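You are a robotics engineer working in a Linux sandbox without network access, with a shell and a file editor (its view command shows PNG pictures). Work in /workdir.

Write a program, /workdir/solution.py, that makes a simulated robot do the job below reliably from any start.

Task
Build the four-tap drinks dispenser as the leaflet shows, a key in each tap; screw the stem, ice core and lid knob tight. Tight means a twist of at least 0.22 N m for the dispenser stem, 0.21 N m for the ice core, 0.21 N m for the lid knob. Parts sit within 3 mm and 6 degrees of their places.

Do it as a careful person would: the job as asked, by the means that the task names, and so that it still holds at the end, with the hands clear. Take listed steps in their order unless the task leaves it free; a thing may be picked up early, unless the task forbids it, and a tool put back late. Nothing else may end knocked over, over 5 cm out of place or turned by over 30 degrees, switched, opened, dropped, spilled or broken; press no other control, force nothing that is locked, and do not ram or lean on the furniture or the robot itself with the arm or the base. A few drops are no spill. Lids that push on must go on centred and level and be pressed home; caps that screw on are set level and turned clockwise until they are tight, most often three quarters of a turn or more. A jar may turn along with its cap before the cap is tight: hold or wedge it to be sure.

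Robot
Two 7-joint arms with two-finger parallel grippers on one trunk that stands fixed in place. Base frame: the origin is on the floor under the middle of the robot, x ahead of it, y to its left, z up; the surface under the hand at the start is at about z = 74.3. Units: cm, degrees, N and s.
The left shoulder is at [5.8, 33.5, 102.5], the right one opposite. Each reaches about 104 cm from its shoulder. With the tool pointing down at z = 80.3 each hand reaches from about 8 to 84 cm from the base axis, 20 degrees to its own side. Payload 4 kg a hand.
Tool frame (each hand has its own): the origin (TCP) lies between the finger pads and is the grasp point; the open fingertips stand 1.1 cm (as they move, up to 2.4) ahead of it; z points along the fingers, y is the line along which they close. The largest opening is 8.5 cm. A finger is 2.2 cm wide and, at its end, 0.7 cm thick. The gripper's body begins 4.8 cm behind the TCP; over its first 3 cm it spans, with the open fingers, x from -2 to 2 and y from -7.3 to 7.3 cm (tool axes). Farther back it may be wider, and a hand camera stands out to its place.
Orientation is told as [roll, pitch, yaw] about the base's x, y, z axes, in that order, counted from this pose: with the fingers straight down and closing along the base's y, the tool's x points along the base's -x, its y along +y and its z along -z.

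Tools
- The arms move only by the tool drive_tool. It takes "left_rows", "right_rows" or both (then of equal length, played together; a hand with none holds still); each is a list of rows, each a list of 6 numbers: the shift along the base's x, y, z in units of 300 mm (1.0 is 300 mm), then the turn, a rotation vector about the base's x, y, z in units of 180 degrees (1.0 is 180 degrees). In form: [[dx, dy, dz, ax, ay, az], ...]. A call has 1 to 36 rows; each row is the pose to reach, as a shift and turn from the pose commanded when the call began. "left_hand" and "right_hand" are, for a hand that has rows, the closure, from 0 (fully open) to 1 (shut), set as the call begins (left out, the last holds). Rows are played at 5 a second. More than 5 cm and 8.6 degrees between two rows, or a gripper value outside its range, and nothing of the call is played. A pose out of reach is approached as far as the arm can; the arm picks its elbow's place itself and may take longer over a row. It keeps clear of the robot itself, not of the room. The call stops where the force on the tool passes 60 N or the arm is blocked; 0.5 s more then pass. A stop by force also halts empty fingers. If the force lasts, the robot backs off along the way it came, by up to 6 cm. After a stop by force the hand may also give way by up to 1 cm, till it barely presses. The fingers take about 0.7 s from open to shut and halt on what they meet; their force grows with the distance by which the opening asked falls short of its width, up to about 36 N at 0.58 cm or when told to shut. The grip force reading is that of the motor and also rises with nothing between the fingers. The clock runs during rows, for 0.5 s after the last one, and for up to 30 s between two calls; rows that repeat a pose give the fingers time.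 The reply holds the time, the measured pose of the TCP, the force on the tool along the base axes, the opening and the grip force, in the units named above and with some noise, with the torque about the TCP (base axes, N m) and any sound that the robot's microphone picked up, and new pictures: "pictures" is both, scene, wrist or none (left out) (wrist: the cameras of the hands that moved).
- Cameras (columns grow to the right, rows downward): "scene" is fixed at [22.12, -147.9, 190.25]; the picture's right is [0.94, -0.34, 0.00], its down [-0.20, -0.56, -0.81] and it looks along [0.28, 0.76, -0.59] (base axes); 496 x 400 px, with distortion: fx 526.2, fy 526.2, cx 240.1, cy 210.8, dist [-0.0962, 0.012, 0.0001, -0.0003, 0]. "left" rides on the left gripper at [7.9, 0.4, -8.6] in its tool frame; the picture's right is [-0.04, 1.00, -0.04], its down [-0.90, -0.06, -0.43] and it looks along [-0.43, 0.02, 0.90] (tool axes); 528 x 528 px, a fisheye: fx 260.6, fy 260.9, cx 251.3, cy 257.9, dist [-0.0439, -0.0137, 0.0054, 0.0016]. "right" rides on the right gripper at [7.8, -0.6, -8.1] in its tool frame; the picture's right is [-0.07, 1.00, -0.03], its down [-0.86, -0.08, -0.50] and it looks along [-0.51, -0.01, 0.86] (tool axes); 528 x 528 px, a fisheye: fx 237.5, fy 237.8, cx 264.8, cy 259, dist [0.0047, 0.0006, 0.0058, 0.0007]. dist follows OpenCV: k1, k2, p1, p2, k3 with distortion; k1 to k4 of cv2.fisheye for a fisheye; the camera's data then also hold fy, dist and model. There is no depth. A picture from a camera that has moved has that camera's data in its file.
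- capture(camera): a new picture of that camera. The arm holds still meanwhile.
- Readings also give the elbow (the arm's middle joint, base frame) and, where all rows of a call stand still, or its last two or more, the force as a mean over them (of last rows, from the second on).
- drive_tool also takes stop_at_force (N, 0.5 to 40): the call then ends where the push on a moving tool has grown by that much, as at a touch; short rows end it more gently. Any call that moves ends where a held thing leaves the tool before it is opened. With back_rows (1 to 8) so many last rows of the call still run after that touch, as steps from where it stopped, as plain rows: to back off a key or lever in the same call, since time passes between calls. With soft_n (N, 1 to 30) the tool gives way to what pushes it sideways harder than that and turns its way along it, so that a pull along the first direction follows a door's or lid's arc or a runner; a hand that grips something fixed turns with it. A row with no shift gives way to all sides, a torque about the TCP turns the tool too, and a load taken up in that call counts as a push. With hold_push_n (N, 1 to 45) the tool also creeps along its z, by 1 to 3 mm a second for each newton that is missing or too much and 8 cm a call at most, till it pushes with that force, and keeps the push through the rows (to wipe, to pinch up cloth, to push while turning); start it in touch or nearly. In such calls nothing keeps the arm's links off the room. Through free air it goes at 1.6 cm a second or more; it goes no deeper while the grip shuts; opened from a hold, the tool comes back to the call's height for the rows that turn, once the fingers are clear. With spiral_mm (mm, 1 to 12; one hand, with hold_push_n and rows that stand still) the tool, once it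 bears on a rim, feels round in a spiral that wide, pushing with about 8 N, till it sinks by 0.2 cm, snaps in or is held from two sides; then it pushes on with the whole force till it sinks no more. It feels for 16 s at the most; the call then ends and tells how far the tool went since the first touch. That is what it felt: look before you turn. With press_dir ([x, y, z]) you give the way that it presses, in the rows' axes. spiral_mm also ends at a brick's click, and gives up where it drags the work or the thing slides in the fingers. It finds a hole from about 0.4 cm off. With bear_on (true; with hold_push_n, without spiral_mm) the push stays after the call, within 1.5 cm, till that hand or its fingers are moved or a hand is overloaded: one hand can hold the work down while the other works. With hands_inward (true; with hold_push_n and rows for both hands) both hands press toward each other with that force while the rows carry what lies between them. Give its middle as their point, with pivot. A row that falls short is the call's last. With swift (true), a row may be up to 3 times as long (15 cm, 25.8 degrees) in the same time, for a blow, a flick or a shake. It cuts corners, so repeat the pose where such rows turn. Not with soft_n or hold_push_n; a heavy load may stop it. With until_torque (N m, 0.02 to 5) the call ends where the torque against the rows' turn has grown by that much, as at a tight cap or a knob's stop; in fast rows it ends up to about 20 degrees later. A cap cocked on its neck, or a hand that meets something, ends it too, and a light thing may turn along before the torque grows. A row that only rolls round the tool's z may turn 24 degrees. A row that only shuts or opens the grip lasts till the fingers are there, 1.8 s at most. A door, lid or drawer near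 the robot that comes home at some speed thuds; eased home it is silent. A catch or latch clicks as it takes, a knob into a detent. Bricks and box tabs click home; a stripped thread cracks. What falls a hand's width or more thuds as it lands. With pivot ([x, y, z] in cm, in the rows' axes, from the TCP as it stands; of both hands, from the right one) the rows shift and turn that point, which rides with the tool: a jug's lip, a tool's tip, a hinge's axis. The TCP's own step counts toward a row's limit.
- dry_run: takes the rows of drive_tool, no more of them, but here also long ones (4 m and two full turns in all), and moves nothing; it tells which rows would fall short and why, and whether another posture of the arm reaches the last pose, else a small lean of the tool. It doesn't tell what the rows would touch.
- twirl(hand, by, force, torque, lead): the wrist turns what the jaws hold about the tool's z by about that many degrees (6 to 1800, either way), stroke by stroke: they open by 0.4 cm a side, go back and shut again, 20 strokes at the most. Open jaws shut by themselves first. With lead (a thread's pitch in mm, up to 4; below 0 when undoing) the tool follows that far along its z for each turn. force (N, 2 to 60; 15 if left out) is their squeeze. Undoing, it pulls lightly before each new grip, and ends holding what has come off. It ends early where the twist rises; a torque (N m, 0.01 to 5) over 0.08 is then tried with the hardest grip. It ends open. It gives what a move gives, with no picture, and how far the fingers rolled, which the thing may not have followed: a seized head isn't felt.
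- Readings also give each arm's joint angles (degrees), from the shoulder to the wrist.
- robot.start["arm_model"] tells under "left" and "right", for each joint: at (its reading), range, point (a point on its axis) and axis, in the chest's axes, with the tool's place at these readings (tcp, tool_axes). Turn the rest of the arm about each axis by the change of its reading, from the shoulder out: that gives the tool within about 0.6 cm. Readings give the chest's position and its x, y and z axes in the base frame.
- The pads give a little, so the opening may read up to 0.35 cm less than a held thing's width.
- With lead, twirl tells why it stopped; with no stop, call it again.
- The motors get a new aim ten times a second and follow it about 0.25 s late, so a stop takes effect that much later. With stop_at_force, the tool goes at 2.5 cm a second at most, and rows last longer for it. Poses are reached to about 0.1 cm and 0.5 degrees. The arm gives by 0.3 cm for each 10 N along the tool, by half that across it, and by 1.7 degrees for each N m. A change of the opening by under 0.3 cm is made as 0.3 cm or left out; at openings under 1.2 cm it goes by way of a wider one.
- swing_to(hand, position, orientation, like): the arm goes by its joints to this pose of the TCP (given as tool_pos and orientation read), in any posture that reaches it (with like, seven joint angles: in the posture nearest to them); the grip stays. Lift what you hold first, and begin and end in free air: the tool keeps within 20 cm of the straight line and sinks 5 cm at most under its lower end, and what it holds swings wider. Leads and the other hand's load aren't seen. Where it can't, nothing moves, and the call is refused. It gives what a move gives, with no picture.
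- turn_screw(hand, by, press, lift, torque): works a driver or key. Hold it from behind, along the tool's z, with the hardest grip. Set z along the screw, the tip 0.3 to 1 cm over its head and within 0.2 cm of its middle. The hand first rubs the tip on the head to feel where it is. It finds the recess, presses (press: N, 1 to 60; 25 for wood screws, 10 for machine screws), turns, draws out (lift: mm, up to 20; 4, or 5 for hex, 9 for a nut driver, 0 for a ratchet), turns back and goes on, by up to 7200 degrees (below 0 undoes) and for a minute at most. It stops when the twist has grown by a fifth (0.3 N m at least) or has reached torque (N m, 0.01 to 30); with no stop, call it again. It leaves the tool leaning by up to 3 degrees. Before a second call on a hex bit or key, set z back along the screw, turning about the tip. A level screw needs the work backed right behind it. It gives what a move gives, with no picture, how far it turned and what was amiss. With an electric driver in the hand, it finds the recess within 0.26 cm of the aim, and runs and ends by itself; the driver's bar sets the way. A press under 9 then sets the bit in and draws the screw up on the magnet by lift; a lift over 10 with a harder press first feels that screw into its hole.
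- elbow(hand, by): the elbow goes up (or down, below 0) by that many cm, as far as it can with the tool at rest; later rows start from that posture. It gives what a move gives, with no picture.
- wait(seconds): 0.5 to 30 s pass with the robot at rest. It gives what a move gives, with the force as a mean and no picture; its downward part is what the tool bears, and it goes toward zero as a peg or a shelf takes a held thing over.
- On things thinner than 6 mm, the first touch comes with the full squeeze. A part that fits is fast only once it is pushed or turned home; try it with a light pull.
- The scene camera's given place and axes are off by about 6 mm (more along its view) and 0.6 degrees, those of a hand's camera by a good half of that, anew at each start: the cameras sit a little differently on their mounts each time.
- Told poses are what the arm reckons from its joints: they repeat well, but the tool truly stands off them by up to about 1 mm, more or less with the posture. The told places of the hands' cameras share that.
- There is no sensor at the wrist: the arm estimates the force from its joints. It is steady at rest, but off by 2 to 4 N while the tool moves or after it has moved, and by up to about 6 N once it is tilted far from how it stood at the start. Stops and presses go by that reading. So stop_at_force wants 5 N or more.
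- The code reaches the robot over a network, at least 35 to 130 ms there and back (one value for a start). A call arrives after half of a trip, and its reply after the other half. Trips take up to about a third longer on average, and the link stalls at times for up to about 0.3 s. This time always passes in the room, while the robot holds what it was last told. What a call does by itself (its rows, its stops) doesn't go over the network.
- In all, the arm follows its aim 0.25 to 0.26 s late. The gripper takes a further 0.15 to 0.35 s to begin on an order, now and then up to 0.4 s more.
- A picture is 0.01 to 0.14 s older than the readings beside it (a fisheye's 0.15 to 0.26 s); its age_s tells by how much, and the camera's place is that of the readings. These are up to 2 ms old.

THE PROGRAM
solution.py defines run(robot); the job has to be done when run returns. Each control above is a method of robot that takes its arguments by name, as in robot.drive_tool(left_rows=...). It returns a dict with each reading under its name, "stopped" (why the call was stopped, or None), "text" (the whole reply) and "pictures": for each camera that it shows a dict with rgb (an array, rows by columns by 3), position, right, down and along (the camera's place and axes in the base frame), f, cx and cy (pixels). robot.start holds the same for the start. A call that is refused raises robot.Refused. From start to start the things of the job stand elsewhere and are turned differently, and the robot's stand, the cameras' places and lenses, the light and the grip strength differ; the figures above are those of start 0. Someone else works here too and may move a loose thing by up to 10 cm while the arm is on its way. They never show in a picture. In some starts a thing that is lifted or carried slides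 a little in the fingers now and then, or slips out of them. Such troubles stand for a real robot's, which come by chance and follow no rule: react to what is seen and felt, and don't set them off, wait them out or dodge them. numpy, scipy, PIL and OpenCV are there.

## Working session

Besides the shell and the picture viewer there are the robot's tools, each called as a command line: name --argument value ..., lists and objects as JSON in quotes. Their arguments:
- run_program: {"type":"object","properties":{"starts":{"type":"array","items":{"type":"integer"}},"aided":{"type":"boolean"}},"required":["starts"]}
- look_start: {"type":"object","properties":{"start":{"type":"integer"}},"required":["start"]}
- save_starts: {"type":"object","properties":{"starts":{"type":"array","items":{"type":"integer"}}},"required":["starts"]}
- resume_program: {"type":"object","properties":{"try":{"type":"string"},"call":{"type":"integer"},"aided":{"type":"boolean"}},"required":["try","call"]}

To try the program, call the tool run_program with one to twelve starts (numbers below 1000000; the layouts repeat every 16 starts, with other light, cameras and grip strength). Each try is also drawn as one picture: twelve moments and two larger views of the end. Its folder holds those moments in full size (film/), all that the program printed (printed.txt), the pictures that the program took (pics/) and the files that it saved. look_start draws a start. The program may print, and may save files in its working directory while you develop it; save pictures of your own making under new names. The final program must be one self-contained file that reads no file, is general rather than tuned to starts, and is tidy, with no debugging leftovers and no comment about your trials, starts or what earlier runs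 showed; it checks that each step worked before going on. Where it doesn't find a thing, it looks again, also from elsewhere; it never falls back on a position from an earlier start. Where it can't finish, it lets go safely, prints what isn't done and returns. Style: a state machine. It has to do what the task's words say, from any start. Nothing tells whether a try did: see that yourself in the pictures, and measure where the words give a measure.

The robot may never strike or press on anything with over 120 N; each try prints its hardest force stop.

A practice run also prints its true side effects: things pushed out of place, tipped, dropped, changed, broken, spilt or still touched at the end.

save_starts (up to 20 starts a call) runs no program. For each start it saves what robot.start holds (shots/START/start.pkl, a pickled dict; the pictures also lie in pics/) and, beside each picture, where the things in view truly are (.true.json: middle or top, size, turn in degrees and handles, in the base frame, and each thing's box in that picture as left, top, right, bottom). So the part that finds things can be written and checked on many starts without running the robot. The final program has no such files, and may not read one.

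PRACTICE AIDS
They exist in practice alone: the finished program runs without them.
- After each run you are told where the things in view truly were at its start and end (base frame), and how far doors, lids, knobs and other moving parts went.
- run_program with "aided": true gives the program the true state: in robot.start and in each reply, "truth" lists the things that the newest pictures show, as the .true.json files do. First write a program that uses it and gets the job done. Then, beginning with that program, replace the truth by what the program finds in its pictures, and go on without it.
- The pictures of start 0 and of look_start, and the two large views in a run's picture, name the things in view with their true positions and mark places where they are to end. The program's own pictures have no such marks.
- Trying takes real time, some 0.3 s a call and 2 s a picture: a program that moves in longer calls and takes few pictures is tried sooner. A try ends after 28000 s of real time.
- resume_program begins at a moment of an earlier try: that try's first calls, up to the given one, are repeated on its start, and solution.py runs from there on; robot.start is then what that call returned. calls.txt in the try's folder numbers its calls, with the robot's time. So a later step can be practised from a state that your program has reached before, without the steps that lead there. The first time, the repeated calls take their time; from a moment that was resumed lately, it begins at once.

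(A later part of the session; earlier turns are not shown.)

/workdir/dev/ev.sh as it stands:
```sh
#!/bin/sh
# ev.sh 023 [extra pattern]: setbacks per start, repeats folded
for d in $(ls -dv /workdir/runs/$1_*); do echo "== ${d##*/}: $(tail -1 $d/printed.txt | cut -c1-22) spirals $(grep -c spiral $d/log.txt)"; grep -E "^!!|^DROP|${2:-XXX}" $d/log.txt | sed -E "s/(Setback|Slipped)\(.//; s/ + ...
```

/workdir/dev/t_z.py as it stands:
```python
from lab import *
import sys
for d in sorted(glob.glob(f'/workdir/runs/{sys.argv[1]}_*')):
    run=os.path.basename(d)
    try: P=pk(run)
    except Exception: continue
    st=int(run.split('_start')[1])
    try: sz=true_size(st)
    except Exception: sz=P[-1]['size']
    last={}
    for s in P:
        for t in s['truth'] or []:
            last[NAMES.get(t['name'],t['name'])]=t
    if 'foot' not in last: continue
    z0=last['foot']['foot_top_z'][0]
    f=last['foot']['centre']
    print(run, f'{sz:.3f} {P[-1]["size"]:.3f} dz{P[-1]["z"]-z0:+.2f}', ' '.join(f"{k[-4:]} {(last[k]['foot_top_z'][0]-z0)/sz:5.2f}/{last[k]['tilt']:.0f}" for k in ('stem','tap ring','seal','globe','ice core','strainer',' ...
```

```bash
cd /workdir/dev; cat src/80_machine.py
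```

```text
# ---------------------------------------------------------------- the state machine

# Hand poses (x, y, z, yaw, tilt) of the left and the right arm from which the table is surveyed.
SURVEY = [((50, 30, 104, 170, 28), (50, -22, 104, 190, 28)),
          ((76, 30, 103, 180, 28), (74, -26, 104, 180, 28)),
          ((74, 2, 103, 165, 30), (74, -56, 104, 170, 28)),
          ((54, 0, 102, 160, 20), (52, -54, 102, 170, 20)),
          ((60, 12, 98, 60, 0), (60, -40, 98, 70, 0)),
          ((62, 24, 96, 170, 0), (62, -28, 96, 190, 0)),
          ((60, 16, 98, 280, 0), (60, -22, 98, 310, 0))]
ELBOW_UP = {"left": [-10, 2, -10, 112, -6, 38, 12], "right": [-5, 4, -20, 111, 8, 38, -12]}
SEARCH = [(55, -62), (78, -58), (82, -34), (56, -38), (56, -14), (82, -10), (56, 10), (82, 14), (80, 38), (56, 34)]
# Where to try again with a part that has caught: so far along the pads, and so far along the closing line.
PROBES = [(0, 0), (0, 0), (0.17, 0), (-0.17, 0), (0, 0.17), (0, -0.17), (0.34, 0), (-0.34, 0)]
MOST_STROKES = 20
MOST_TRIES = 28
MOST_SEARCHES = 3
MOST_NUDGES = 3


def hand_pose(x, y, z, yaw, tilt):
    return frame([x, y, z], tool_axes(yaw, tilt))


def elsewhere(attempt, distance):
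    """A level shift that is nil at first and then points another way with each attempt."""
    return distance * min(attempt, 1) * heading(43 + 137 * attempt)


class State(Enum):
    SURVEY = auto()
    PLAN = auto()
    FIND = auto()
    APPROACH = auto()
    GRASP = auto()
    DRAW = auto()
    LIFT = auto()
    AIM = auto()
    LOWER = auto()
    SCREW = auto()
    RELEASE = auto()
    CHECK = auto()
    INSPECT = auto()
    SQUARE = auto()
    RECOVER = auto()
    FINISH = auto()
    DONE = auto()


class Builder:
    """The state machine. Each state is a method that returns the next state."""

    def __init__(self, robot):
        self.body = Body(robot)
        self.arm = self.body.arms[1]
        self.scene = self.planner = self.move = None
        self.held = None          # the pose of the part in the hand, in the tool's frame
        self.origin = None        # where that part was taken from
        self.misses = 0           # how often it failed to go in since then
        self.keys_seen = False    # whether all keys were seen in their taps after the ice core was tightened
        self.nudged = 0           # how often keys were pushed square since then
        self.tries = Counter()    # moves and setbacks, for each step of the leaflet
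        self.searches = Counter()  # searches of the whole table that were in vain, for each kind

    def run(self):
        state = State.SURVEY
        while state is not State.DONE:
            try:
                state = getattr(self, state.name.lower())()
            except (Setback, ValueError, IndexError) as setback:
                print(f"{self.step.kind}, {state.name.lower()}: {setback}")
                self.tries[self.progress] += 1
                if isinstance(setback, Slipped) and self.held is not None:
                    self.note_fall()
                if state is State.FINISH:
                    state = State.DONE
                else:
                    state = State.RECOVER if self.tries[self.progress] < MOST_TRIES + 4 else State.FINISH

    # ------------------------------------------------------------ helpers

    @property
    def progress(self):
        return len(self.scene.built) if self.scene else 0

    @property
    def undone(self):
        """The leaflet's steps that are still to do."""
        built = Counter(PARTS[thing.kind] for thing in (self.scene.built if self.scene else ()))
        return list((Counter(LEAFLET) - built).elements())

    @property
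    def step(self):
        return (self.undone + LEAFLET[-1:])[0]

    @property
    def part(self):
        return PARTS[self.move.thing.kind]

    def carried(self):
        """The held part, brought up to date with the hand."""
        self.move.thing.pose = self.arm.pose @ self.held
        return self.move.thing

    def note_fall(self):
        """The held part has fallen: expect it in its place if it was over that, else on the table."""
        thing, self.held = self.carried(), None
        fallen = thing.resting(np.r_[thing.middle[:2], self.scene.table.z]).pose
        thing.pose = self.move.goal if apart(thing.pose, self.move.goal) < 2 else fallen

    def balls(self, arm):
        """The hand's balls, with those of what it holds."""
        if self.held is None or arm is not self.arm:
            return np.vstack([hand_balls(round(gap, 1)) for gap in (arm.gap, FULL_GAP * (1 - arm.closure))])
        skin = self.move.thing.moved(self.held).point(self.move.thing.shape.skin)
        return np.vstack([hand_balls(round(arm.gap, 1)), np.c_[skin, np.full(len(skin), 0.2)]])

    def obstacles(self, roaming=0.0):
        table = [0, 0, 200, self.scene.table.z]
        return np.vstack([self.scene.pillars([] if self.held is None else [self.move.thing], roaming), table])

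    def route(self, goal, arm=None):
        arm = arm or self.arm
        return arm.route(goal, self.balls(arm), self.obstacles(ROAMING))

    def raised(self, pose, least, roaming=0.0):
        """The pose, raised by at least so much and till the hand is clear of everything."""
        return shifted(pose, UP * max(least, lift_needed(pose[None], self.balls(self.arm), self.obstacles(roaming), 1.0)[0]))

    def down_to(self, pose):
        """Rows' poses that go across till they are over a nearby pose, and then straight down on it."""
        over = shifted(pose, max((self.arm.aim - pose)[2, 3], 0.6) * UP)
        return self.arm.route(over, self.balls(self.arm), self.obstacles(), 0.5) + straight(over, pose) + [pose]

    def park(self, arm):
        goal = hand_pose(38, 65 * arm.outward, 108, 180 + 40 * arm.outward, 5)
        if apart(arm.pose, goal) > 2:
            arm.go(self.route(goal, arm))
        if arm.twisted:
            arm.swing(goal, ELBOW_UP[arm.side])

    def take_arm(self, arm):
        """Work with this arm, with the other one out of its way."""
        for other in self.body.arms:
            if other is not arm or arm.twisted:
                self.park(other)
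        self.arm = arm

    def take_nearest_arm(self, point):
        self.take_arm(min(self.body.arms, key=lambda arm: np.linalg.norm(point - arm.shoulder)))

    def open_hand(self, by):
        self.arm.ask_gap(self.move.width + by)
        self.arm.stay(4)

    def shut_hand(self, **options):
        self.arm.ask_gap(0)
        self.arm.stay(6, **options)
        if abs(self.arm.gap - self.move.width) > 0.35:
            raise Setback("the fingers did not close on it")

    def look_around(self, point):
        """Three pictures of what lies round a point."""
        self.take_nearest_arm(point)
        arm, views, out = self.arm, [], bearing(point - self.arm.shoulder)
        arm.ask_gap(0)
        for side in (-1, 0, 1):
            x, y, _ = point - (17 if side else 14) * heading(out + 85 * side)
            z = max(self.scene.table.z + 21, point[2] + 12)
            pose = arm.within_reach(hand_pose(x, y, z, out + 180 + 25 * side, 26), EASY_REACH)
            views.append(arm.look(self.route(arm.within_reach(self.raised(pose, 0, ROAMING), FULL_REACH))))
        return views

    def vantage(self, aligned, target):
        """A pose near the aligned one from which the camera looks steeply past the held part at the target's top."""
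        arm, over = self.arm, self.raised(aligned, target.top[2] + 1.0 - self.move.goal[2, 3])
        marks = target.top + np.array([1.2 * heading(a) - z * UP for a in range(0, 360, 60) for z in (0, 1.5)])
        steepest = (target.top - arm.last_view.from_pose(over).eye) * [1, 1, 0]
        for shift in sorted(shifts_within(15, 1.5), key=lambda s: np.linalg.norm(s - steepest) + 0.6 * np.linalg.norm(s)):
            pose = shifted(over, shift)
            view, part = arm.last_view.from_pose(pose), self.move.thing.moved(pose @ self.held)
            hidden = [solid.hides(part.local(marks), part.local(view.eye)) for solid in part.shape.solids]
            if view.sees(marks).all() and not np.any(hidden) and arm.posture(self.raised(pose, 0))[0] < FULL_REACH:
                return self.raised(pose, 0)
        return over

    def check_hold(self, view):
        """See whether the part has slid in the fingers, and if so, how it sits now."""
        if self.arm.gap < self.move.width - 0.35:
            raise Slipped("it is no longer in the fingers")
        pads = place(view.tool, (fingertip(self.move.width) - 0.7) * UP)
        self.held = np.linalg.inv(view.tool) @ refit_held(self.carried(), view, pads, self.part.play).pose

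    def follow_stack(self, support, view, hiding):
        """See where a built part is now and move the others and the goal with it. Returns how far off it was."""
        seen = settle(support, [view], 0.6, hiding)
        if seen.match < LEAST_MATCH:
            nearby = np.linalg.norm((PLACES - support.at)[..., :2], axis=-1) < ROAMING + 2
            guesses = candidates(standing(support.kind, support.at[2], support.size), [view], nearby, 4)
            seen = best([seen] + [settle(guess, [view], 1.0, hiding) for guess in guesses])
            if not seen.certain:
                raise Setback(f"the {support.kind} is not where it was")
        change, distance = seen.pose @ np.linalg.inv(support.pose), apart(seen.pose, support.pose)
        self.move.goal = change @ self.move.goal
        for thing in self.scene.built:
            thing.pose = change @ thing.pose
        return distance

    def target(self):
        """What the held part has to go on or into."""
        support = self.scene.named(self.part.support)
        if self.part.kind == "key":
            return Thing("tap", frame([*self.move.goal[:2, 3], support.at[2]]), support.size)
        return self.scene.named("stem") if self.part.kind == "seal" else support

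    # ------------------------------------------------------------ states

    def survey(self):
        """Look over the whole table with both hands, calibrate their cameras and find the parts."""
        arms, views, aside = self.body.arms, [], elsewhere(self.tries[0], 3.0)
        for arm, pose in zip(arms, SURVEY[0]):
            arm.swing(shifted(hand_pose(*pose), aside), ELBOW_UP[arm.side])
            arm.ask_gap(0)
        for poses in SURVEY:
            goals = {arm: shifted(hand_pose(*pose), aside) for arm, pose in zip(arms, poses)}
            self.body.play({arm: eased(partial(between, arm.aim, goal, spin=arm.spin_to(goal))) + [goal] * 2
                            for arm, goal in goals.items()}, pictures="wrist")
            views += [arm.view() for arm in arms]
        self.scene = Scene(views, {arm.side: arm.mount for arm in arms})
        self.planner = Planner(self.scene, arms)
        return State.PLAN

    def plan(self):
        """Choose the next move toward the leaflet's next step."""
        scene, step, self.move = self.scene, self.step, None
        self.tries[self.progress] += 1
        if not self.undone or self.tries[self.progress] >= MOST_TRIES:
            return State.FINISH
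        if step.kind == "strainer" and not self.keys_seen:
            return State.INSPECT
        if not scene.waiting(step.kind) or scene.missing - set(self.searches):
            return State.FIND
        for thing in scene.waiting(step.kind):
            if scene.built and not step.twist and self.planner.seated(thing):
                scene.build(thing)
                return State.PLAN
        move = self.planner.advance(step.kind)
        if move is None:
            scene.lose(scene.waiting(step.kind)[0])
            raise Setback("no hand can get at it")
        self.take_arm(move.arm)
        self.move = move
        return State.APPROACH

    def find(self):
        """Look again for the missing parts: round where they were last, then all over the table."""
        scene, points = self.scene, [thing.middle for thing in self.scene.lost]
        table = [np.r_[xy, scene.table.z] + elsewhere(self.searches[self.step.kind], 8.0) for xy in SEARCH]
        points += sorted(table, key=lambda point: min((np.linalg.norm(point - last) for last in points), default=0))
        while scene.missing and points:
            views = self.look_around(points[0])
            points = [point for point in points if np.linalg.norm(point - points[0]) > 7]
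            scene.review(views)
            scene.regain(views)
        scene.lost, self.planner.site = [], None
        self.searches = Counter({kind: self.searches[kind] + 1 for kind in scene.missing})
        gone = not scene.waiting(self.step.kind) and self.searches[self.step.kind] >= MOST_SEARCHES
        return State.FINISH if gone else State.PLAN

    def approach(self):
        """Come over the part and see exactly where it is now, and that its neighbours have stayed."""
        arm, move, scene, thing = self.arm, self.move, self.scene, self.move.thing
        arm.ask_gap(max(move.width + OPENING, 6.5))
        for roaming in (ROAMING, 0):
            pose = self.raised(thing.pose @ move.grip, 4.0, roaming)
            if roaming or np.linalg.norm((arm.aim - pose)[:3, 3]) > 1.5:
                view = arm.look(self.route(arm.within_reach(pose, FULL_REACH)) if roaming else straight(arm.aim, pose))
                scene.review([view], [thing])
                if not roaming or best_views(thing, [view], 1):
                    seen = settle(thing, [view], 1.0, scene.near(thing))
                    if not seen.certain and thing.kind != "key":
                        seen = settle(thing, [view], 3.0, scene.near(thing))
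                    if not seen.certain and seen.match < LEAST_MATCH + 0.1 * apart(seen.pose, thing.pose):
                        raise Setback("it is not where it was")
                    thing.pose = seen.pose
                if scene.lost:
                    return State.PLAN
        if thing.kind == "foot" and move.to_seat and np.linalg.norm(thing.at - move.goal[:3, 3]) < 0.8:
            scene.build(thing)
            return State.PLAN
        return State.GRASP

    def grasp(self):
        """Close the fingers on the part, and see how it sits in them."""
        arm, move, thing = self.arm, self.move, self.move.thing
        pose = thing.pose @ move.grip
        self.planner.failed.append(pose)
        arm.ask_gap(move.width + move.opening)
        before = shifted(pose, 3.5 * thing.pose[:3, 2]) if self.part.rim else pose
        over = shifted(before, (arm.aim - before)[2, 3] * UP)
        arm.go(straight(arm.aim, over) + [over] * 3)
        arm.follow(straight(arm.aim, before, pose), stop_at_force=12)
        if np.linalg.norm((arm.pose - pose)[:3, 3]) > 0.45:
            raise Setback("the fingers met something")
        self.shut_hand(pictures="wrist")
        self.planner.failed.pop()
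        view, closing = arm.view(), pose[:3, 1]
        self.origin, self.misses = thing.pose, 0
        thing.pose = shifted(thing.pose, closing * (closing @ (arm.pose - pose)[:3, 3]))
        if not self.part.rim:
            spread = np.array([0.1, 0.1, 0, 0.3, 0.3, 3 if thing.kind == "tap ring" else 0])
            thing.pose = refine(thing, [view], spread, self.scene.near(thing), pivot=thing.at).pose
        self.held = np.linalg.inv(arm.pose) @ thing.pose
        if self.part.rim:
            self.check_hold(view)
        if self.part.twist and move.to_seat and (np.abs(thing.at - move.goal[:3, 3]) < [2.3, 2.3, 1.0]).all():
            move.goal[:2, 3] = thing.at[:2]
            return State.SCREW
        return State.DRAW if move.drawn else State.LIFT

    def draw(self):
        """Slide the part along the table."""
        self.arm.go(straight(self.arm.aim, shifted(self.arm.aim, (self.move.goal - self.origin)[:3, 3])))
        return State.RELEASE

    def lift(self):
        """Lift the part, take it from under what hangs over it, and see that it has come along."""
        arm, built = self.arm, self.scene.built
        roof = [thing.pillars() for thing in built if thing.floor > self.carried().middle[2] + 1]
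        out = up = shifted(arm.aim, 3.5 * UP)
        while roof and clearance(out[None], self.balls(arm), np.vstack(roof))[0] < 0.15:
            out = shifted(out, heading(bearing(self.carried().middle - built[0].at)))
        self.check_hold(arm.look(straight(arm.aim, up, out)))
        return State.AIM

    def aim(self):
        """Carry the part to where the camera sees both it and its goal, and measure both."""
        move, scene = self.move, self.scene
        aligned = move.goal @ np.linalg.inv(self.held)
        if not (move.to_seat and scene.built):
            self.check_hold(self.arm.look(self.route(self.raised(aligned, 3.0))))
            return State.LOWER
        view = self.arm.look(self.route(self.vantage(aligned, self.target())))
        self.check_hold(view)
        support = scene.named(self.part.support)
        hiding = [self.carried()] + scene.built[scene.built.index(support) + 1:]
        if self.follow_stack(support, view, hiding) > 1:
            return State.AIM
        if self.part.kind == "key":
            move.goal[:2, 3] = refine(self.target(), [view], np.array([0.03, 0.03, 0, 0, 0, 0]), hiding).at[:2]
        return State.LOWER

    def lower(self):
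        """Line the part up over its goal and bring it down gently till it bears."""
        arm, move, part = self.arm, self.move, self.part
        probe = turn(UP * bearing(arm.aim[:3, 0]))[:, :2] @ PROBES[self.misses % len(PROBES)]
        home = shifted(move.goal, probe) @ np.linalg.inv(self.held)
        start = shifted(home, ((part.entry - part.seat) * self.scene.size + 1.0 if move.to_seat else 2.0) * UP)
        slack, stop = self.scene.size * np.array((part.slack, part.stop) if move.to_seat else (Part.slack, Part.stop))
        arm.go(self.down_to(start))
        miss = (move.goal[:3, 3] + probe - self.carried().at) * [1, 1, 0]
        arm.follow([shifted(arm.aim, miss - z * UP) for z in np.arange(0.1, (arm.pose - home)[2, 3] - stop, 0.2)],
                   stop_at_force=6)
        if (arm.pose - home)[2, 3] > slack and move.to_seat and self.misses >= part.rub:
            arm.stay(3, hold_push_n=8, spiral_mm=3, press_dir=[0, 0, -1])
        if (arm.pose - home)[2, 3] > slack:
            raise Setback("it caught on the way down")
        return State.SCREW if part.twist and move.to_seat else State.RELEASE

    def screw(self):
        """Turn the part clockwise, stroke by stroke, till it has twice running held more than the twist asked for."""
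        arm, start, proofs = self.arm, self.arm.pose, 0
        axis, self.held = (self.move.goal[:2, 3] + self.carried().at[:2]) / 2, None
        angles = np.arange(0, np.clip(arm.roll + ROLL_LIMIT, 40, 150), ROW_TURN)
        arm.follow([turned(arm.aim, -angle * UP, np.r_[axis, 0]) for angle in angles], hold_push_n=5)
        for _ in range(MOST_STROKES):
            if abs(wrap(yaw_and_tilt(arm.pose)[0] - yaw_and_tilt(start)[0])) > 70:
                axis = pivot_between(start, arm.pose)
            loaded = arm.read("ft_torque")[2]
            self.open_hand(1.4)
            proofs = proofs + 1 if loaded - arm.read("ft_torque")[2] > self.part.twist + 0.04 else 0
            if proofs == 2:
                self.move.goal[:2, 3] = axis
                return State.CHECK
            centred = frame([*axis, arm.pose[2, 3]], tool_axes(yaw_and_tilt(arm.pose)[0]))
            back = rolled(centred, -15 if proofs else arm.roll - ROLL_LIMIT)
            arm.go([centred] + back)
            arm.go(back[-1:])
            self.shut_hand()
            start = arm.pose
            if proofs or arm.follow(rolled(arm.aim, 270, 10), hold_push_n=5, until_torque=0.3):
                arm.follow(rolled(arm.aim, 9, 2))
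        raise Setback("it did not get tight")

    def release(self):
        self.carried()
        self.held = None
        self.open_hand(1.2)
        return State.CHECK

    def check(self):
        """Rise from the part and see that it stays where it belongs."""
        arm, move, scene, thing = self.arm, self.move, self.scene, self.move.thing
        thing.pose = move.goal
        view, others = arm.look(straight(arm.aim, self.raised(arm.aim, 4.0))), scene.near(thing)
        if thing.kind == "key" and move.to_seat:
            seen = key_in(move.goal, thing.size, [view], others)
        else:
            seen = settle(thing, [view], 0.6, others)
        if not seen or seen.match < LEAST_MATCH or (move.to_seat and apart(seen.pose, move.goal) > 0.35):
            raise Setback("it is not in its place")
        thing.pose = (level_or_cocked(seen, view) if thing.kind == "lid" and move.to_seat else seen).pose
        if move.to_seat and lean(thing.pose) < 2.5:
            scene.build(thing)
        return State.PLAN

    def inspect(self):
        """Look down on the taps from four sides, as tightening the ice core can shake the keys round or out."""
        top = self.scene.named("ice core").top
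        self.take_nearest_arm(top)
        arm, out = self.arm, bearing(top - self.arm.shoulder)
        poses = [self.raised(frame(top, tool_axes(out + yaw)), 4.5) for yaw in (45, 135, 225, 315)]
        self.scene.review_keys([arm.look(self.route(arm.within_reach(pose, FULL_REACH))) for pose in poses])
        if self.nudged < MOST_NUDGES and self.planner.nudges():
            return State.SQUARE
        self.keys_seen = self.step.kind != "key"
        return State.PLAN

    def square(self):
        """Push the blades of askew keys crosswise with the sides of the fingertips."""
        self.nudged += 1
        for arm, (*stroke, back) in self.planner.nudges():
            self.take_arm(arm)
            arm.ask_gap(NUDGE_GAP)
            arm.go(self.route(stroke[0]))
            for pose in stroke[1:]:
                arm.follow(list(between(arm.aim, pose, np.linspace(0.1, 1, 10))), stop_at_force=6)
            arm.go(straight(arm.aim, back) + [back])
        return State.INSPECT

    def recover(self):
        """After a setback: aim a held part anew or take it back; else let go, rise and look for it."""
        arm, move = self.arm, self.move
        if move is None:
            return State.PLAN if self.scene else State.SURVEY
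        if self.held is None:
            self.open_hand(move.opening)
            self.scene.lose(move.thing)
            clear = self.raised(arm.aim, 0.5)
            arm.go(straight(arm.aim, clear, arm.within_reach(self.raised(clear, 0.5, ROAMING), FULL_REACH)))
            return State.PLAN
        self.misses += 1
        if self.misses >= len(PROBES) or self.tries[self.progress] >= MOST_TRIES:
            move.goal, move.to_seat = self.origin, False
        arm.go(straight(arm.aim, self.raised(arm.aim, 1.0)))
        return State.AIM

    def finish(self):
        """Take the hands clear and tell what is left undone."""
        undone = [part.kind for part in self.undone] + ["squaring a key"] * len(self.scene.askew if self.scene else ())
        print("Not done: " + ", ".join(undone) if undone else "The dispenser is built.")
        if self.held is not None:
            self.arm.follow(straight(self.arm.aim, shifted(self.arm.aim, -30 * UP)), stop_at_force=6)
            self.release()
        for arm in self.body.arms if self.scene else ():
            self.park(arm)
        return State.DONE


def run(robot):
    Builder(robot).run()
```

```bash
cd /workdir/dev; cat src/50_find.py
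```

```text
# ---------------------------------------------------------------- finding things

MAP_LOW, MAP_HIGH, MAP_STEP = np.array([30.0, -96.0]), np.array([118.0, 80.0]), 0.16
PLACES = level_grid(MAP_LOW, MAP_HIGH, 2 * MAP_STEP, 0)
CELLS, LAYER = 320, 0.6
ROUGH_TABLE_HEIGHT = 74.3
LEAST_MATCH = 0.22
ROAMING = 10.0


def find_grid(views, z):
    """The drip grid, known by its crowd of dots."""
    dots = np.vstack([bright_dots(view, np.r_[view.eye[:2], z + DOT_HEIGHT], 22) for view in views])
    if len(dots) < 30:
        return None
    middle = dots[cKDTree(dots).query_ball_point(dots, 7.5, return_length=True).argmax()]
    crowd = dots[np.linalg.norm(dots - middle, axis=1) < 11]
    middle = np.percentile(crowd, (4, 96), axis=0).mean(0)
    grid = Thing("drip grid", frame(middle - DOT_HEIGHT * UP), 1.0)
    readings = [reading for view in best_views(grid, views, 4) if (reading := read_dots(view, grid, 2.5))]
    return max(readings, key=lambda reading: len(reading[1]))[0] if readings else None


def outline_spectra(guess):
    """The Fourier transforms of a thing's level edges as seen from above, by their layer."""
    points, tangents = guess.shape.edges(guess.local(guess.middle + [0.1, 0.1, 200]))
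    points, tangents = guess.point(points), tangents @ guess.pose[:3, :3].T
    across = (tangents[:, 0] - 1j * tangents[:, 1]) ** 2 / len(points)
    index = np.round((points - guess.middle)[:, :2] / MAP_STEP).astype(int)
    layers, spectra = np.round(points[:, 2] / LAYER).astype(int), {}
    for layer in np.unique(layers):
        outline = np.zeros((CELLS, CELLS), np.complex64)
        np.add.at(outline, tuple(index[layers == layer].T), across[layers == layer])
        spectra[layer] = fft.fft2(outline).conj()
    return spectra


class Overhead(dict):
    """The Fourier transforms of a view's edges on level layers round the point under the camera."""

    def __init__(self, view, z):
        super().__init__()
        corner = np.round((view.eye[:2] - MAP_LOW) / (2 * MAP_STEP)).astype(int) - CELLS // 4
        corner = np.clip(corner, 0, np.array(PLACES.shape[:2]) - CELLS // 2)
        low = PLACES[tuple(corner)]
        self.view, self.window = view, tuple(slice(c, c + CELLS // 2) for c in corner)
        self.plane = level_grid(low, low + (CELLS - 0.5) * MAP_STEP, MAP_STEP, 0)
        ground = self.plane[::2, ::2] + z * UP
        clear = ndimage.uniform_filter(sample(view.clear_mask, view.project(ground)), 25)
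        self.weight = clear ** 4 * np.exp(-((ground - view.eye)[..., :2] ** 2).sum(-1) / 17 ** 2)

    def __missing__(self, layer):
        view, pixels = self.view, self.view.project(self.plane + layer * LAYER * UP)
        directions = edge_directions(sample(view.smooth, pixels), view.grain)[1]
        self[layer] = fft.fft2((directions[..., 0] + 1j * directions[..., 1]) * sample(view.clear_mask, pixels))
        return self[layer]

    def votes(self, outline):
        """How well an outline shows at each place of the window."""
        response = fft.ifft2(sum(self[layer] * outline[layer] for layer in outline)).real
        return self.weight * cv2.dilate(response, np.ones((5, 5)))[::2, ::2]


def candidates(guesses, views, allowed, count, ways=1):
    """Guesses moved to the allowed places where their outlines show best, with so many of them to a place."""
    overheads, peaks, found = [Overhead(view, guesses[0].floor) for view in views], [], []
    weights = np.full(allowed.shape, 0.15, np.float32)
    for overhead in overheads:
        weights[overhead.window] += overhead.weight
    for guess in guesses:
        outline, score = outline_spectra(guess), np.zeros_like(weights)
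        for overhead in overheads:
            score[overhead.window] += overhead.votes(outline)
        score = cv2.blur(score / weights, (3, 3)) * allowed
        high = (score == cv2.dilate(score, np.ones((9, 9)))) & (score > 0.02)
        peaks += sorted(zip(score[high], PLACES[high], [guess] * high.sum()), key=lambda peak: -peak[0])[:count]
    for _, spot, guess in sorted(peaks, key=lambda peak: -peak[0]):
        if len(found) < count and sum(np.linalg.norm((other.middle - spot)[:2]) < 2 for other in found) < ways:
            found.append(guess.resting(spot + guess.floor * UP))
    return found


def off_colour(thing, view):
    """From 0 to 2: how unlike the thing's colour the picture is where its main solid should be."""
    skin = thing.shape.solids[0].skin()
    inner = thing.point(0.7 * skin + 0.15 * (skin.min(0) + skin.max(0)))
    tint = np.median(tints(sample(view.smooth, view.project(inner))), axis=0)
    return min(2.0, float((((tint - thing.shape.tint) / [0.25, 0.35, 0.6]) ** 2).sum()))


def unhidden(thing, views, others):
    """The share of a thing's edges in the views that the other things do not hide."""
    return sum(len(thing.edges(view, others)[0]) / (len(thing.edges(view)[0]) + 1) for view in views) / len(views)


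def confirm(thing, views, others=()):
    """The thing where its nearest views place it, each on its own, rated by edges and colour."""
    views = best_views(thing, views, 4)
    if not views:
        return thing.moved(thing.pose)
    fits = [settle(thing, [view], 1.0, others) for view in views]
    found = thing.moved(frame(np.median([fit.at for fit in fits], axis=0), best(fits).pose[:3, :3]))
    found.match = (sum(fit.match for fit in fits) / (len(fits) + 0.2)
                   - 0.1 * np.median([off_colour(fit, view) for fit, view in zip(fits, views)]))
    return found


def key_in(seat, size, views, others):
    """The key that the views show at a seat, turned as it is; None if they show the tap's bore better."""
    guesses = [Thing("key", pose, size) for pose in yawed(seat, 6)[:30]]
    key = refine(search(guesses, views, shifts_within(0.2, 0.07), others)[0], views, np.array([0.1, 0.1, 0, 0, 0, 5]), others)
    bore = settle(Thing("tap", shifted(seat, -TAP_FLOOR * size * UP), size), views, 0.2)
    return key if key.match > max(bore.match, LEAST_MATCH) else None


def standing(kind, z, size):
    """A kind of thing standing on a level, turned in every way that makes a difference."""
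    shape = SHAPES[kind]
    yaws = np.arange(0, 360 / shape.folds, shape.turns) if shape.folds else [0]
    return [Thing(kind, frame(z * UP, turn(UP * yaw)), size) for yaw in yaws]


def tumbled(kind, z, size):
    """The ways in which a kind of thing may have come to rest on a level, or on something low that stands there."""
    shape, guesses = SHAPES[kind], []
    for rise in (0, 1.5, 3.0):
        guesses += standing(kind, z + rise, size)
    for angle in shape.leans:
        count = 1 + int(min(5 * (shape.radius + shape.height), 60) * math.sin(math.radians(angle)))
        spins = np.arange(0, 90, 7.5) if shape.folds > 2 else [0]
        for yaw, spin in product(np.linspace(0, 360, count, endpoint=False), spins):
            thing = Thing(kind, frame(rotation=turn(UP * yaw) @ turn([angle, 0, 0]) @ turn(UP * spin)), size)
            guesses += [thing.resting((z + rise) * UP) for rise in ((0, 1.5, 3.0) if shape.radius < 2.5 else (0,))]
    return guesses


class Table:
    """The table's top, known by its colour, and the leaflet that stands on it."""
    STEP, LEAFLET_AREA, LEAFLET_HEIGHT = 0.5, 100.0, 28.0

    def __init__(self, views, grid):
        self.z = grid.at[2]
        self.ground = level_grid(MAP_LOW, MAP_HIGH, self.STEP, self.z)
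        middle = (np.abs(self.ground[..., 0] - grid.at[0]) < 12) & (np.abs(self.ground[..., 1]) < 35)
        votes, total = 0, 0.004
        for side in {view.side for view in views}:
            seen = [self._seen_in(view) for view in views if view.side == side]
            usual = np.median(np.vstack([tint[middle & (weight > 0.1)] for tint, weight in seen]), axis=0)
            for tint, weight in seen:
                votes += weight * (np.linalg.norm((tint - usual) * [1, 1, 0.15], axis=-1) < 0.11)
                total += weight
        self.bare = (votes / total).astype(np.float32)
        labels, _ = ndimage.label(ndimage.binary_opening(self.bare > 0.5, iterations=3))
        top = (labels == np.bincount(labels[middle & (labels > 0)]).argmax()).astype(np.uint8)
        cv2.fillConvexPoly(top, cv2.convexHull(cv2.findNonZero(top)), 1)
        self.margins = ndimage.distance_transform_edt(np.pad(top, 1))[1:-1, 1:-1].astype(np.float32) * self.STEP

    def _seen_in(self, view):
        pixels = view.project(self.ground)
        return (tints(sample(cv2.blur(view.rgb, (3, 3)), pixels)),
                (sample(view.clear_mask, pixels) > 0.99) * unit(view.eye - self.ground)[..., 2] ** 6)

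    def margin(self, points):
        """How far inside the table's edge the points lie."""
        return sample(self.margins, ((points[..., :2] - MAP_LOW) / self.STEP)[..., ::-1])

    def leaflet(self, things):
        """Pillars around whatever covers much of the table and is none of the things."""
        known = np.vstack([thing.pillars() for thing in things])
        covered = (self.bare < 0.3) & (self.margins > 0) & (room_at(self.ground, known) > 1.5)
        labels, _ = ndimage.label(ndimage.binary_opening(covered, iterations=4))
        large = (labels > 0) & (np.bincount(labels.ravel())[labels] * self.STEP ** 2 > self.LEAFLET_AREA)
        points = self.ground[::6, ::6][ndimage.binary_erosion(large, iterations=3)[::6, ::6]]
        return points[:, [0, 1, 2, 2]] * [1, 1, 0, 1] + [0, 0, 2.5, self.LEAFLET_HEIGHT]


class Scene:
    """What stands where: loose parts, the parts built so far, and the things to leave alone."""
    LARGE = ("foot", "drip pan", "tap ring", "globe", "strainer", "lid", "key block")
    SMALL = ("stem", "ice core", "knob", "seal")

    def __init__(self, views, mounts):
        grid = find_grid(views, ROUGH_TABLE_HEIGHT)
        if grid is None:
            raise Setback("the drip grid was not found")
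        grid = Thing(grid.kind, shifted(grid.pose, (ROUGH_TABLE_HEIGHT - grid.at[2]) * UP), 1.0)
        self.size, self.loose, self.built, self.fixtures, self.lost = 1.0, [grid], [], [], []
        self._calibrate(views, mounts)
        self.table, self.leaflet = Table(views, grid), np.zeros((0, 4))
        self._discover(self.LARGE, views, 3)
        self.leaflet = self.table.leaflet(self.things)
        for _ in range(2):
            self._calibrate(views, mounts)
        self.table.z = grid.at[2]
        self._discover(self.SMALL, views, 8)
        self._find_keys(views)
        if (seal := self.named("seal")) and seal.at[2] > self.table.z + 0.5:
            self.fixtures.append(Thing("seal rest", frame([*seal.at[:2], self.table.z]), self.size))

    def _calibrate(self, views, mounts):
        sightings = [(thing, view, *marks) for thing in self.loose for view in views
                     if thing.shape.tint != GLASS and (marks := read_marks(view, thing))]
        self.size = calibrate(sightings, mounts, self.size)
        for thing in self.things:
            thing.size = self.size
            thing.pose = shifted(thing.pose, (self.loose[0].at[2] - thing.at[2]) * UP)

    def _discover(self, kinds, views, tries):
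        """Add a standing thing of each of these kinds, where nothing else stands."""
        allowed, found = (self.table.margin(PLACES) > 1) & (room_at(PLACES, self.pillars()) > 0.8), []
        for kind in kinds:
            rises = [0, SHAPES["seal rest"].height] if kind == "seal" else [0]
            guesses = [guess for rise in rises for guess in standing(kind, self.table.z + rise * self.size, self.size)]
            found += [confirm(guess, views) for guess in candidates(guesses, views, allowed, tries)]
        self._adopt([thing for thing in found if thing.match > LEAST_MATCH])

    def _adopt(self, found):
        """Add the best find of each kind, unless a better one of another kind has its place."""
        added = []
        for thing in sorted(found, key=lambda thing: -thing.match - 0.02 * thing.shape.radius):
            if all(other.kind != thing.kind and room_at(thing.middle, other.pillars()) > 1 for other in added):
                added.append(thing)
                (self.fixtures if thing.shape.tint == WOOD else self.loose).append(thing)

    def _find_keys(self, views):
        """Add the keys that stand in the key block."""
        block = self.named("key block")
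        if block is None or not best_views(block, views, 1):
            return
        block.pose = settle(block, best_views(block, views, 4), 0.8).pose
        for slot in KEY_SLOTS:
            guesses = [key.moved(shifted(key.pose, block.point(slot))) for key in standing("key", 0, self.size)]
            showing = best_views(guesses[0], views, 4) or views
            key = settle(search(guesses, showing, shifts_within(0.3, 0.1), [block])[0], showing, 0.1, [block])
            if key.certain and "key" in self.missing:
                self.loose.append(key)

    @property
    def things(self):
        return self.built + self.loose + self.fixtures

    @property
    def missing(self):
        """The kinds of which fewer things are known than the job has."""
        needed = Counter([part.kind for part in LEAFLET] + ["key block"])
        return set(needed - Counter(thing.kind for thing in self.things))

    @property
    def key_seats(self):
        """The poses of keys that stand crosswise in the taps."""
        ring = self.named("tap ring")
        return [frame([*ring.point(tap[:3, 3])[:2], ring.at[2] + TAP_FLOOR * self.size],
                      turn(UP * bearing((ring.pose @ tap)[:3, 1]))) for tap in TAPS]

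    @property
    def askew(self):
        """The built keys that do not stand crosswise, each with its seat."""
        return [(key, seat) for key in self.built if key.kind == "key" for seat in self.key_seats
                if apart(key.pose, seat) < 1 and abs(key.pose[:3, 0] @ seat[:3, 1]) > 0.075]

    def named(self, kind):
        return next((thing for thing in self.things if thing.kind == kind), None)

    def waiting(self, kind):
        return [thing for thing in self.loose if thing.kind == kind]

    def pillars(self, without=(), roaming=0.0):
        """Pillars around everything; those of loose parts wider by as much as someone may have moved them."""
        return np.vstack([self.leaflet] + [thing.pillars() + [0, 0, roaming * (thing in self.loose), 0]
                                           for thing in self.things if thing not in without]
                         + [thing.pillars() + [0, 0, ROAMING, 0] for thing in self.lost if roaming])

    def near(self, thing):
        """The things that may hide some of a thing."""
        return [other for other in self.things if other is not thing and (rise := other.top[2] - thing.floor) > 0.2
                and np.linalg.norm((thing.middle - other.middle)[:2]) < thing.radius + other.radius + rise]

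    def build(self, thing):
        self.loose.remove(thing)
        self.built.append(thing)

    def with_built(self, thing, pose):
        """The scene as it would be with a loose part built in at a pose."""
        scene = copy(self)
        scene.loose, scene.built = [other for other in self.loose if other is not thing], self.built + [thing.moved(pose)]
        return scene

    def lose(self, thing):
        """Note that a thing is no longer where it was. A key at the block casts doubt on all that stands there."""
        doubtful, block = [thing], self.named("key block")
        if thing.kind == "key" and block and room_at(thing.middle, block.pillars()) < 1:
            doubtful = [block] + [key for key in self.waiting("key") if room_at(key.middle, block.pillars()) < 1]
        self.lost += doubtful
        for things in (self.built, self.loose, self.fixtures):
            things[:] = [other for other in things if other not in doubtful]

    def review(self, views, without=()):
        """Lose the loose parts that these views should show well, and do not."""
        for thing in [thing for thing in self.loose if thing.kind != "key" and thing not in without]:
            good = [view for view in best_views(thing, views, 3) if unit(view.eye - thing.middle)[2] > 0.6
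                    and unhidden(thing, [view], self.near(thing)) > 0.7]
            if good and max(settle(thing, [view], 0.6, self.near(thing)).match for view in good) < LEAST_MATCH:
                self.lose(thing)

    def review_keys(self, views):
        """See how the tap ring and the built keys are turned now, and lose the keys that have left their taps."""
        ring, keys = self.named("tap ring"), [thing for thing in self.built if thing.kind == "key"]
        hiding = [thing for thing in self.built if thing not in keys]
        guesses = [ring.moved(pose) for pose in yawed(ring.pose, 1)[:90]]
        ring.pose = settle(search(guesses, views, shifts_within(0.2, 0.1), hiding)[0], views, 0.1, hiding).pose
        for key, seat in zip(keys, self.key_seats):
            seen = key_in(seat, self.size, views, hiding)
            key.pose = seen.pose if seen else frame([*seat[:2, 3], self.table.z])
            if not seen:
                self.lose(key)

    def strays(self, kind, views):
        """Rated fits of a kind of thing, however it has come to rest."""
        allowed, found = (self.table.margin(PLACES) > 1) & (room_at(PLACES, self.leaflet) > 0), []
        guesses = candidates(tumbled(kind, self.table.z, self.size), views, allowed, 18, ways=3)
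        for guess in guesses + [thing for thing in self.lost if thing.kind == kind]:
            if len(showing := best_views(guess, views, 3)) > 1:
                thing = locate(guess, showing, self.near(guess))
                thing.match *= min(1.0, unhidden(thing, showing, self.near(guess)) / 0.6)
                thing.match -= 0.1 * np.median([off_colour(thing, view) for view in showing])
                if lean(thing.pose) < (4 if thing.at[2] < self.table.z + 0.35 else 1.5):
                    thing.pose = uprighted(thing.pose, thing.middle)
                if (rise := thing.floor - self.table.z) > -0.6:
                    thing.pose = shifted(thing.pose, -rise * (rise < (0.8 if kind == "globe" else 0.35)) * UP)
                    found.append(thing)
        known = [other.middle for other in self.things if other.kind == kind]
        return [thing for thing in found if all(np.linalg.norm(thing.middle - middle) > 2 for middle in known)]

    def regain(self, views):
        """Add the missing things that these views show."""
        if "key block" in self.missing:
            self._discover(["key block"], views, 3)
            self._find_keys(views)
        self._adopt([thing for kind in sorted(self.missing - {"key block"})
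                     for thing in self.strays(kind, views) if thing.certain])
```

```bash
cd /workdir/dev; python t_z.py 042; ./ev.sh 042 'FOUND' 110 | head -120
```

```text
042_start33 1.040 1.040 dz-0.04 stem  4.14/0 ring  9.62/0 seal 13.27/0 lobe 13.75/0 core 14.24/0 iner 14.24/0 lid 21.26/0 knob 25.01/0
042_start34 0.981 0.981 dz+0.01 stem  4.08/0 ring  9.59/0 seal 13.26/0 lobe 13.77/0 core 14.17/0 iner 14.17/0 lid 21.21/0 knob 24.98/0
042_start35 0.972 0.972 dz-0.08 stem  4.01/0 ring  9.56/0 seal 13.16/0 lobe 13.68/0 core 14.19/0 iner 14.19/0 lid 21.19/0 knob 24.89/0
042_start36 1.036 1.036 dz+0.01 stem  4.15/0 ring  9.65/0 seal 13.22/0 lobe 13.70/0 core 14.18/0 iner 14.18/0 lid 21.23/0 knob 24.99/0
042_start37 1.009 1.009 dz-0.05 stem  4.06/0 ring  9.62/0 seal 13.29/0 lobe 13.68/0 core 14.18/0 iner 14.18/0 lid 21.22/0 knob 24.98/0
042_start38 0.983 0.983 dz-0.04 stem  4.07/0 ring  9.67/0 seal 13.23/0 lobe 13.74/0 core 14.25/0 iner 14.25/0 lid 21.27/0 knob 24.93/0
042_start39 0.998 0.998 dz+0.02 stem  4.11/0 ring  9.62/0 seal 13.23/0 lobe 13.73/0 core 14.23/0 iner 14.23/0 lid 21.24/0 knob 24.95/0
042_start40 1.027 1.027 dz-0.07 stem  4.09/0 ring  9.64/0 seal 13.25/0 lobe 13.73/0 core 14.22/0 iner  0.00/0 lid  0.00/0 knob  0.00/0
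042_start42 0.980 0.980 dz-0.03 stem  4.08/0 ring  9.59/0 seal 13.26/0 lobe 13.67/0 core 14.18/0 iner 14.18/0 lid 21.22/0 knob 24.89/0
042_start43 0.987 0.987 dz+0.06 stem  4.15/0 ring  9.62/0 seal 13.27/0 lobe 13.67/0 core 14.18/0 iner 14.18/0 lid 21.27/0 knob 24.91/0
042_start44 0.972 0.972 dz-0.06 stem  4.11/0 ring  9.67/0 seal 13.27/0 lobe 13.68/0 core 14.19/0 iner 14.19/0 lid 21.19/0 knob 25.00/0
042_start46 0.994 0.994 dz-0.01 stem  4.12/0 ring  9.66/0 seal 13.28/0 lobe 13.68/0 core 14.18/0 iner 14.18/0 lid 21.23/0 knob 24.95/0
== 042_start33: The dispenser is built spirals 2
== 042_start34: The dispenser is built spirals 10
3 !! lower seal: it caught on the way down')
9 !! lower lid: it caught on the way down')
== 042_start35: The dispenser is built spirals 1
== 042_start36: The dispenser is built spirals 1
3 !! lower seal: it caught on the way down')
!! lower strainer: it caught on the way down')
!! lower lid: it caught on the way down')
== 042_start37: The dispenser is built spirals 11
!! lower key: it caught on the way down')
4 !! lower seal: it caught on the way down')
8 !! lower lid: it caught on the way down')
== 042_start38: The dispenser is built spirals 2
4 !! lower seal: it caught on the way down')
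== 042_start39: The dispenser is built spirals 1
3 !! lower strainer: it caught on the way down')
== 042_start40: Not done: key, key, st spirals 0
3 !! lower seal: it caught on the way down')
== 042_start42: The dispenser is built spirals 1
3 !! lower seal: it caught on the way down')
!! lower globe: it caught on the way down')
== 042_start43: The dispenser is built spirals 0
3 !! lower seal: it caught on the way down')
== 042_start44: The dispenser is built spirals 2
!! lower lid: it caught on the way down')
== 042_start46: The dispenser is built spirals 1
```

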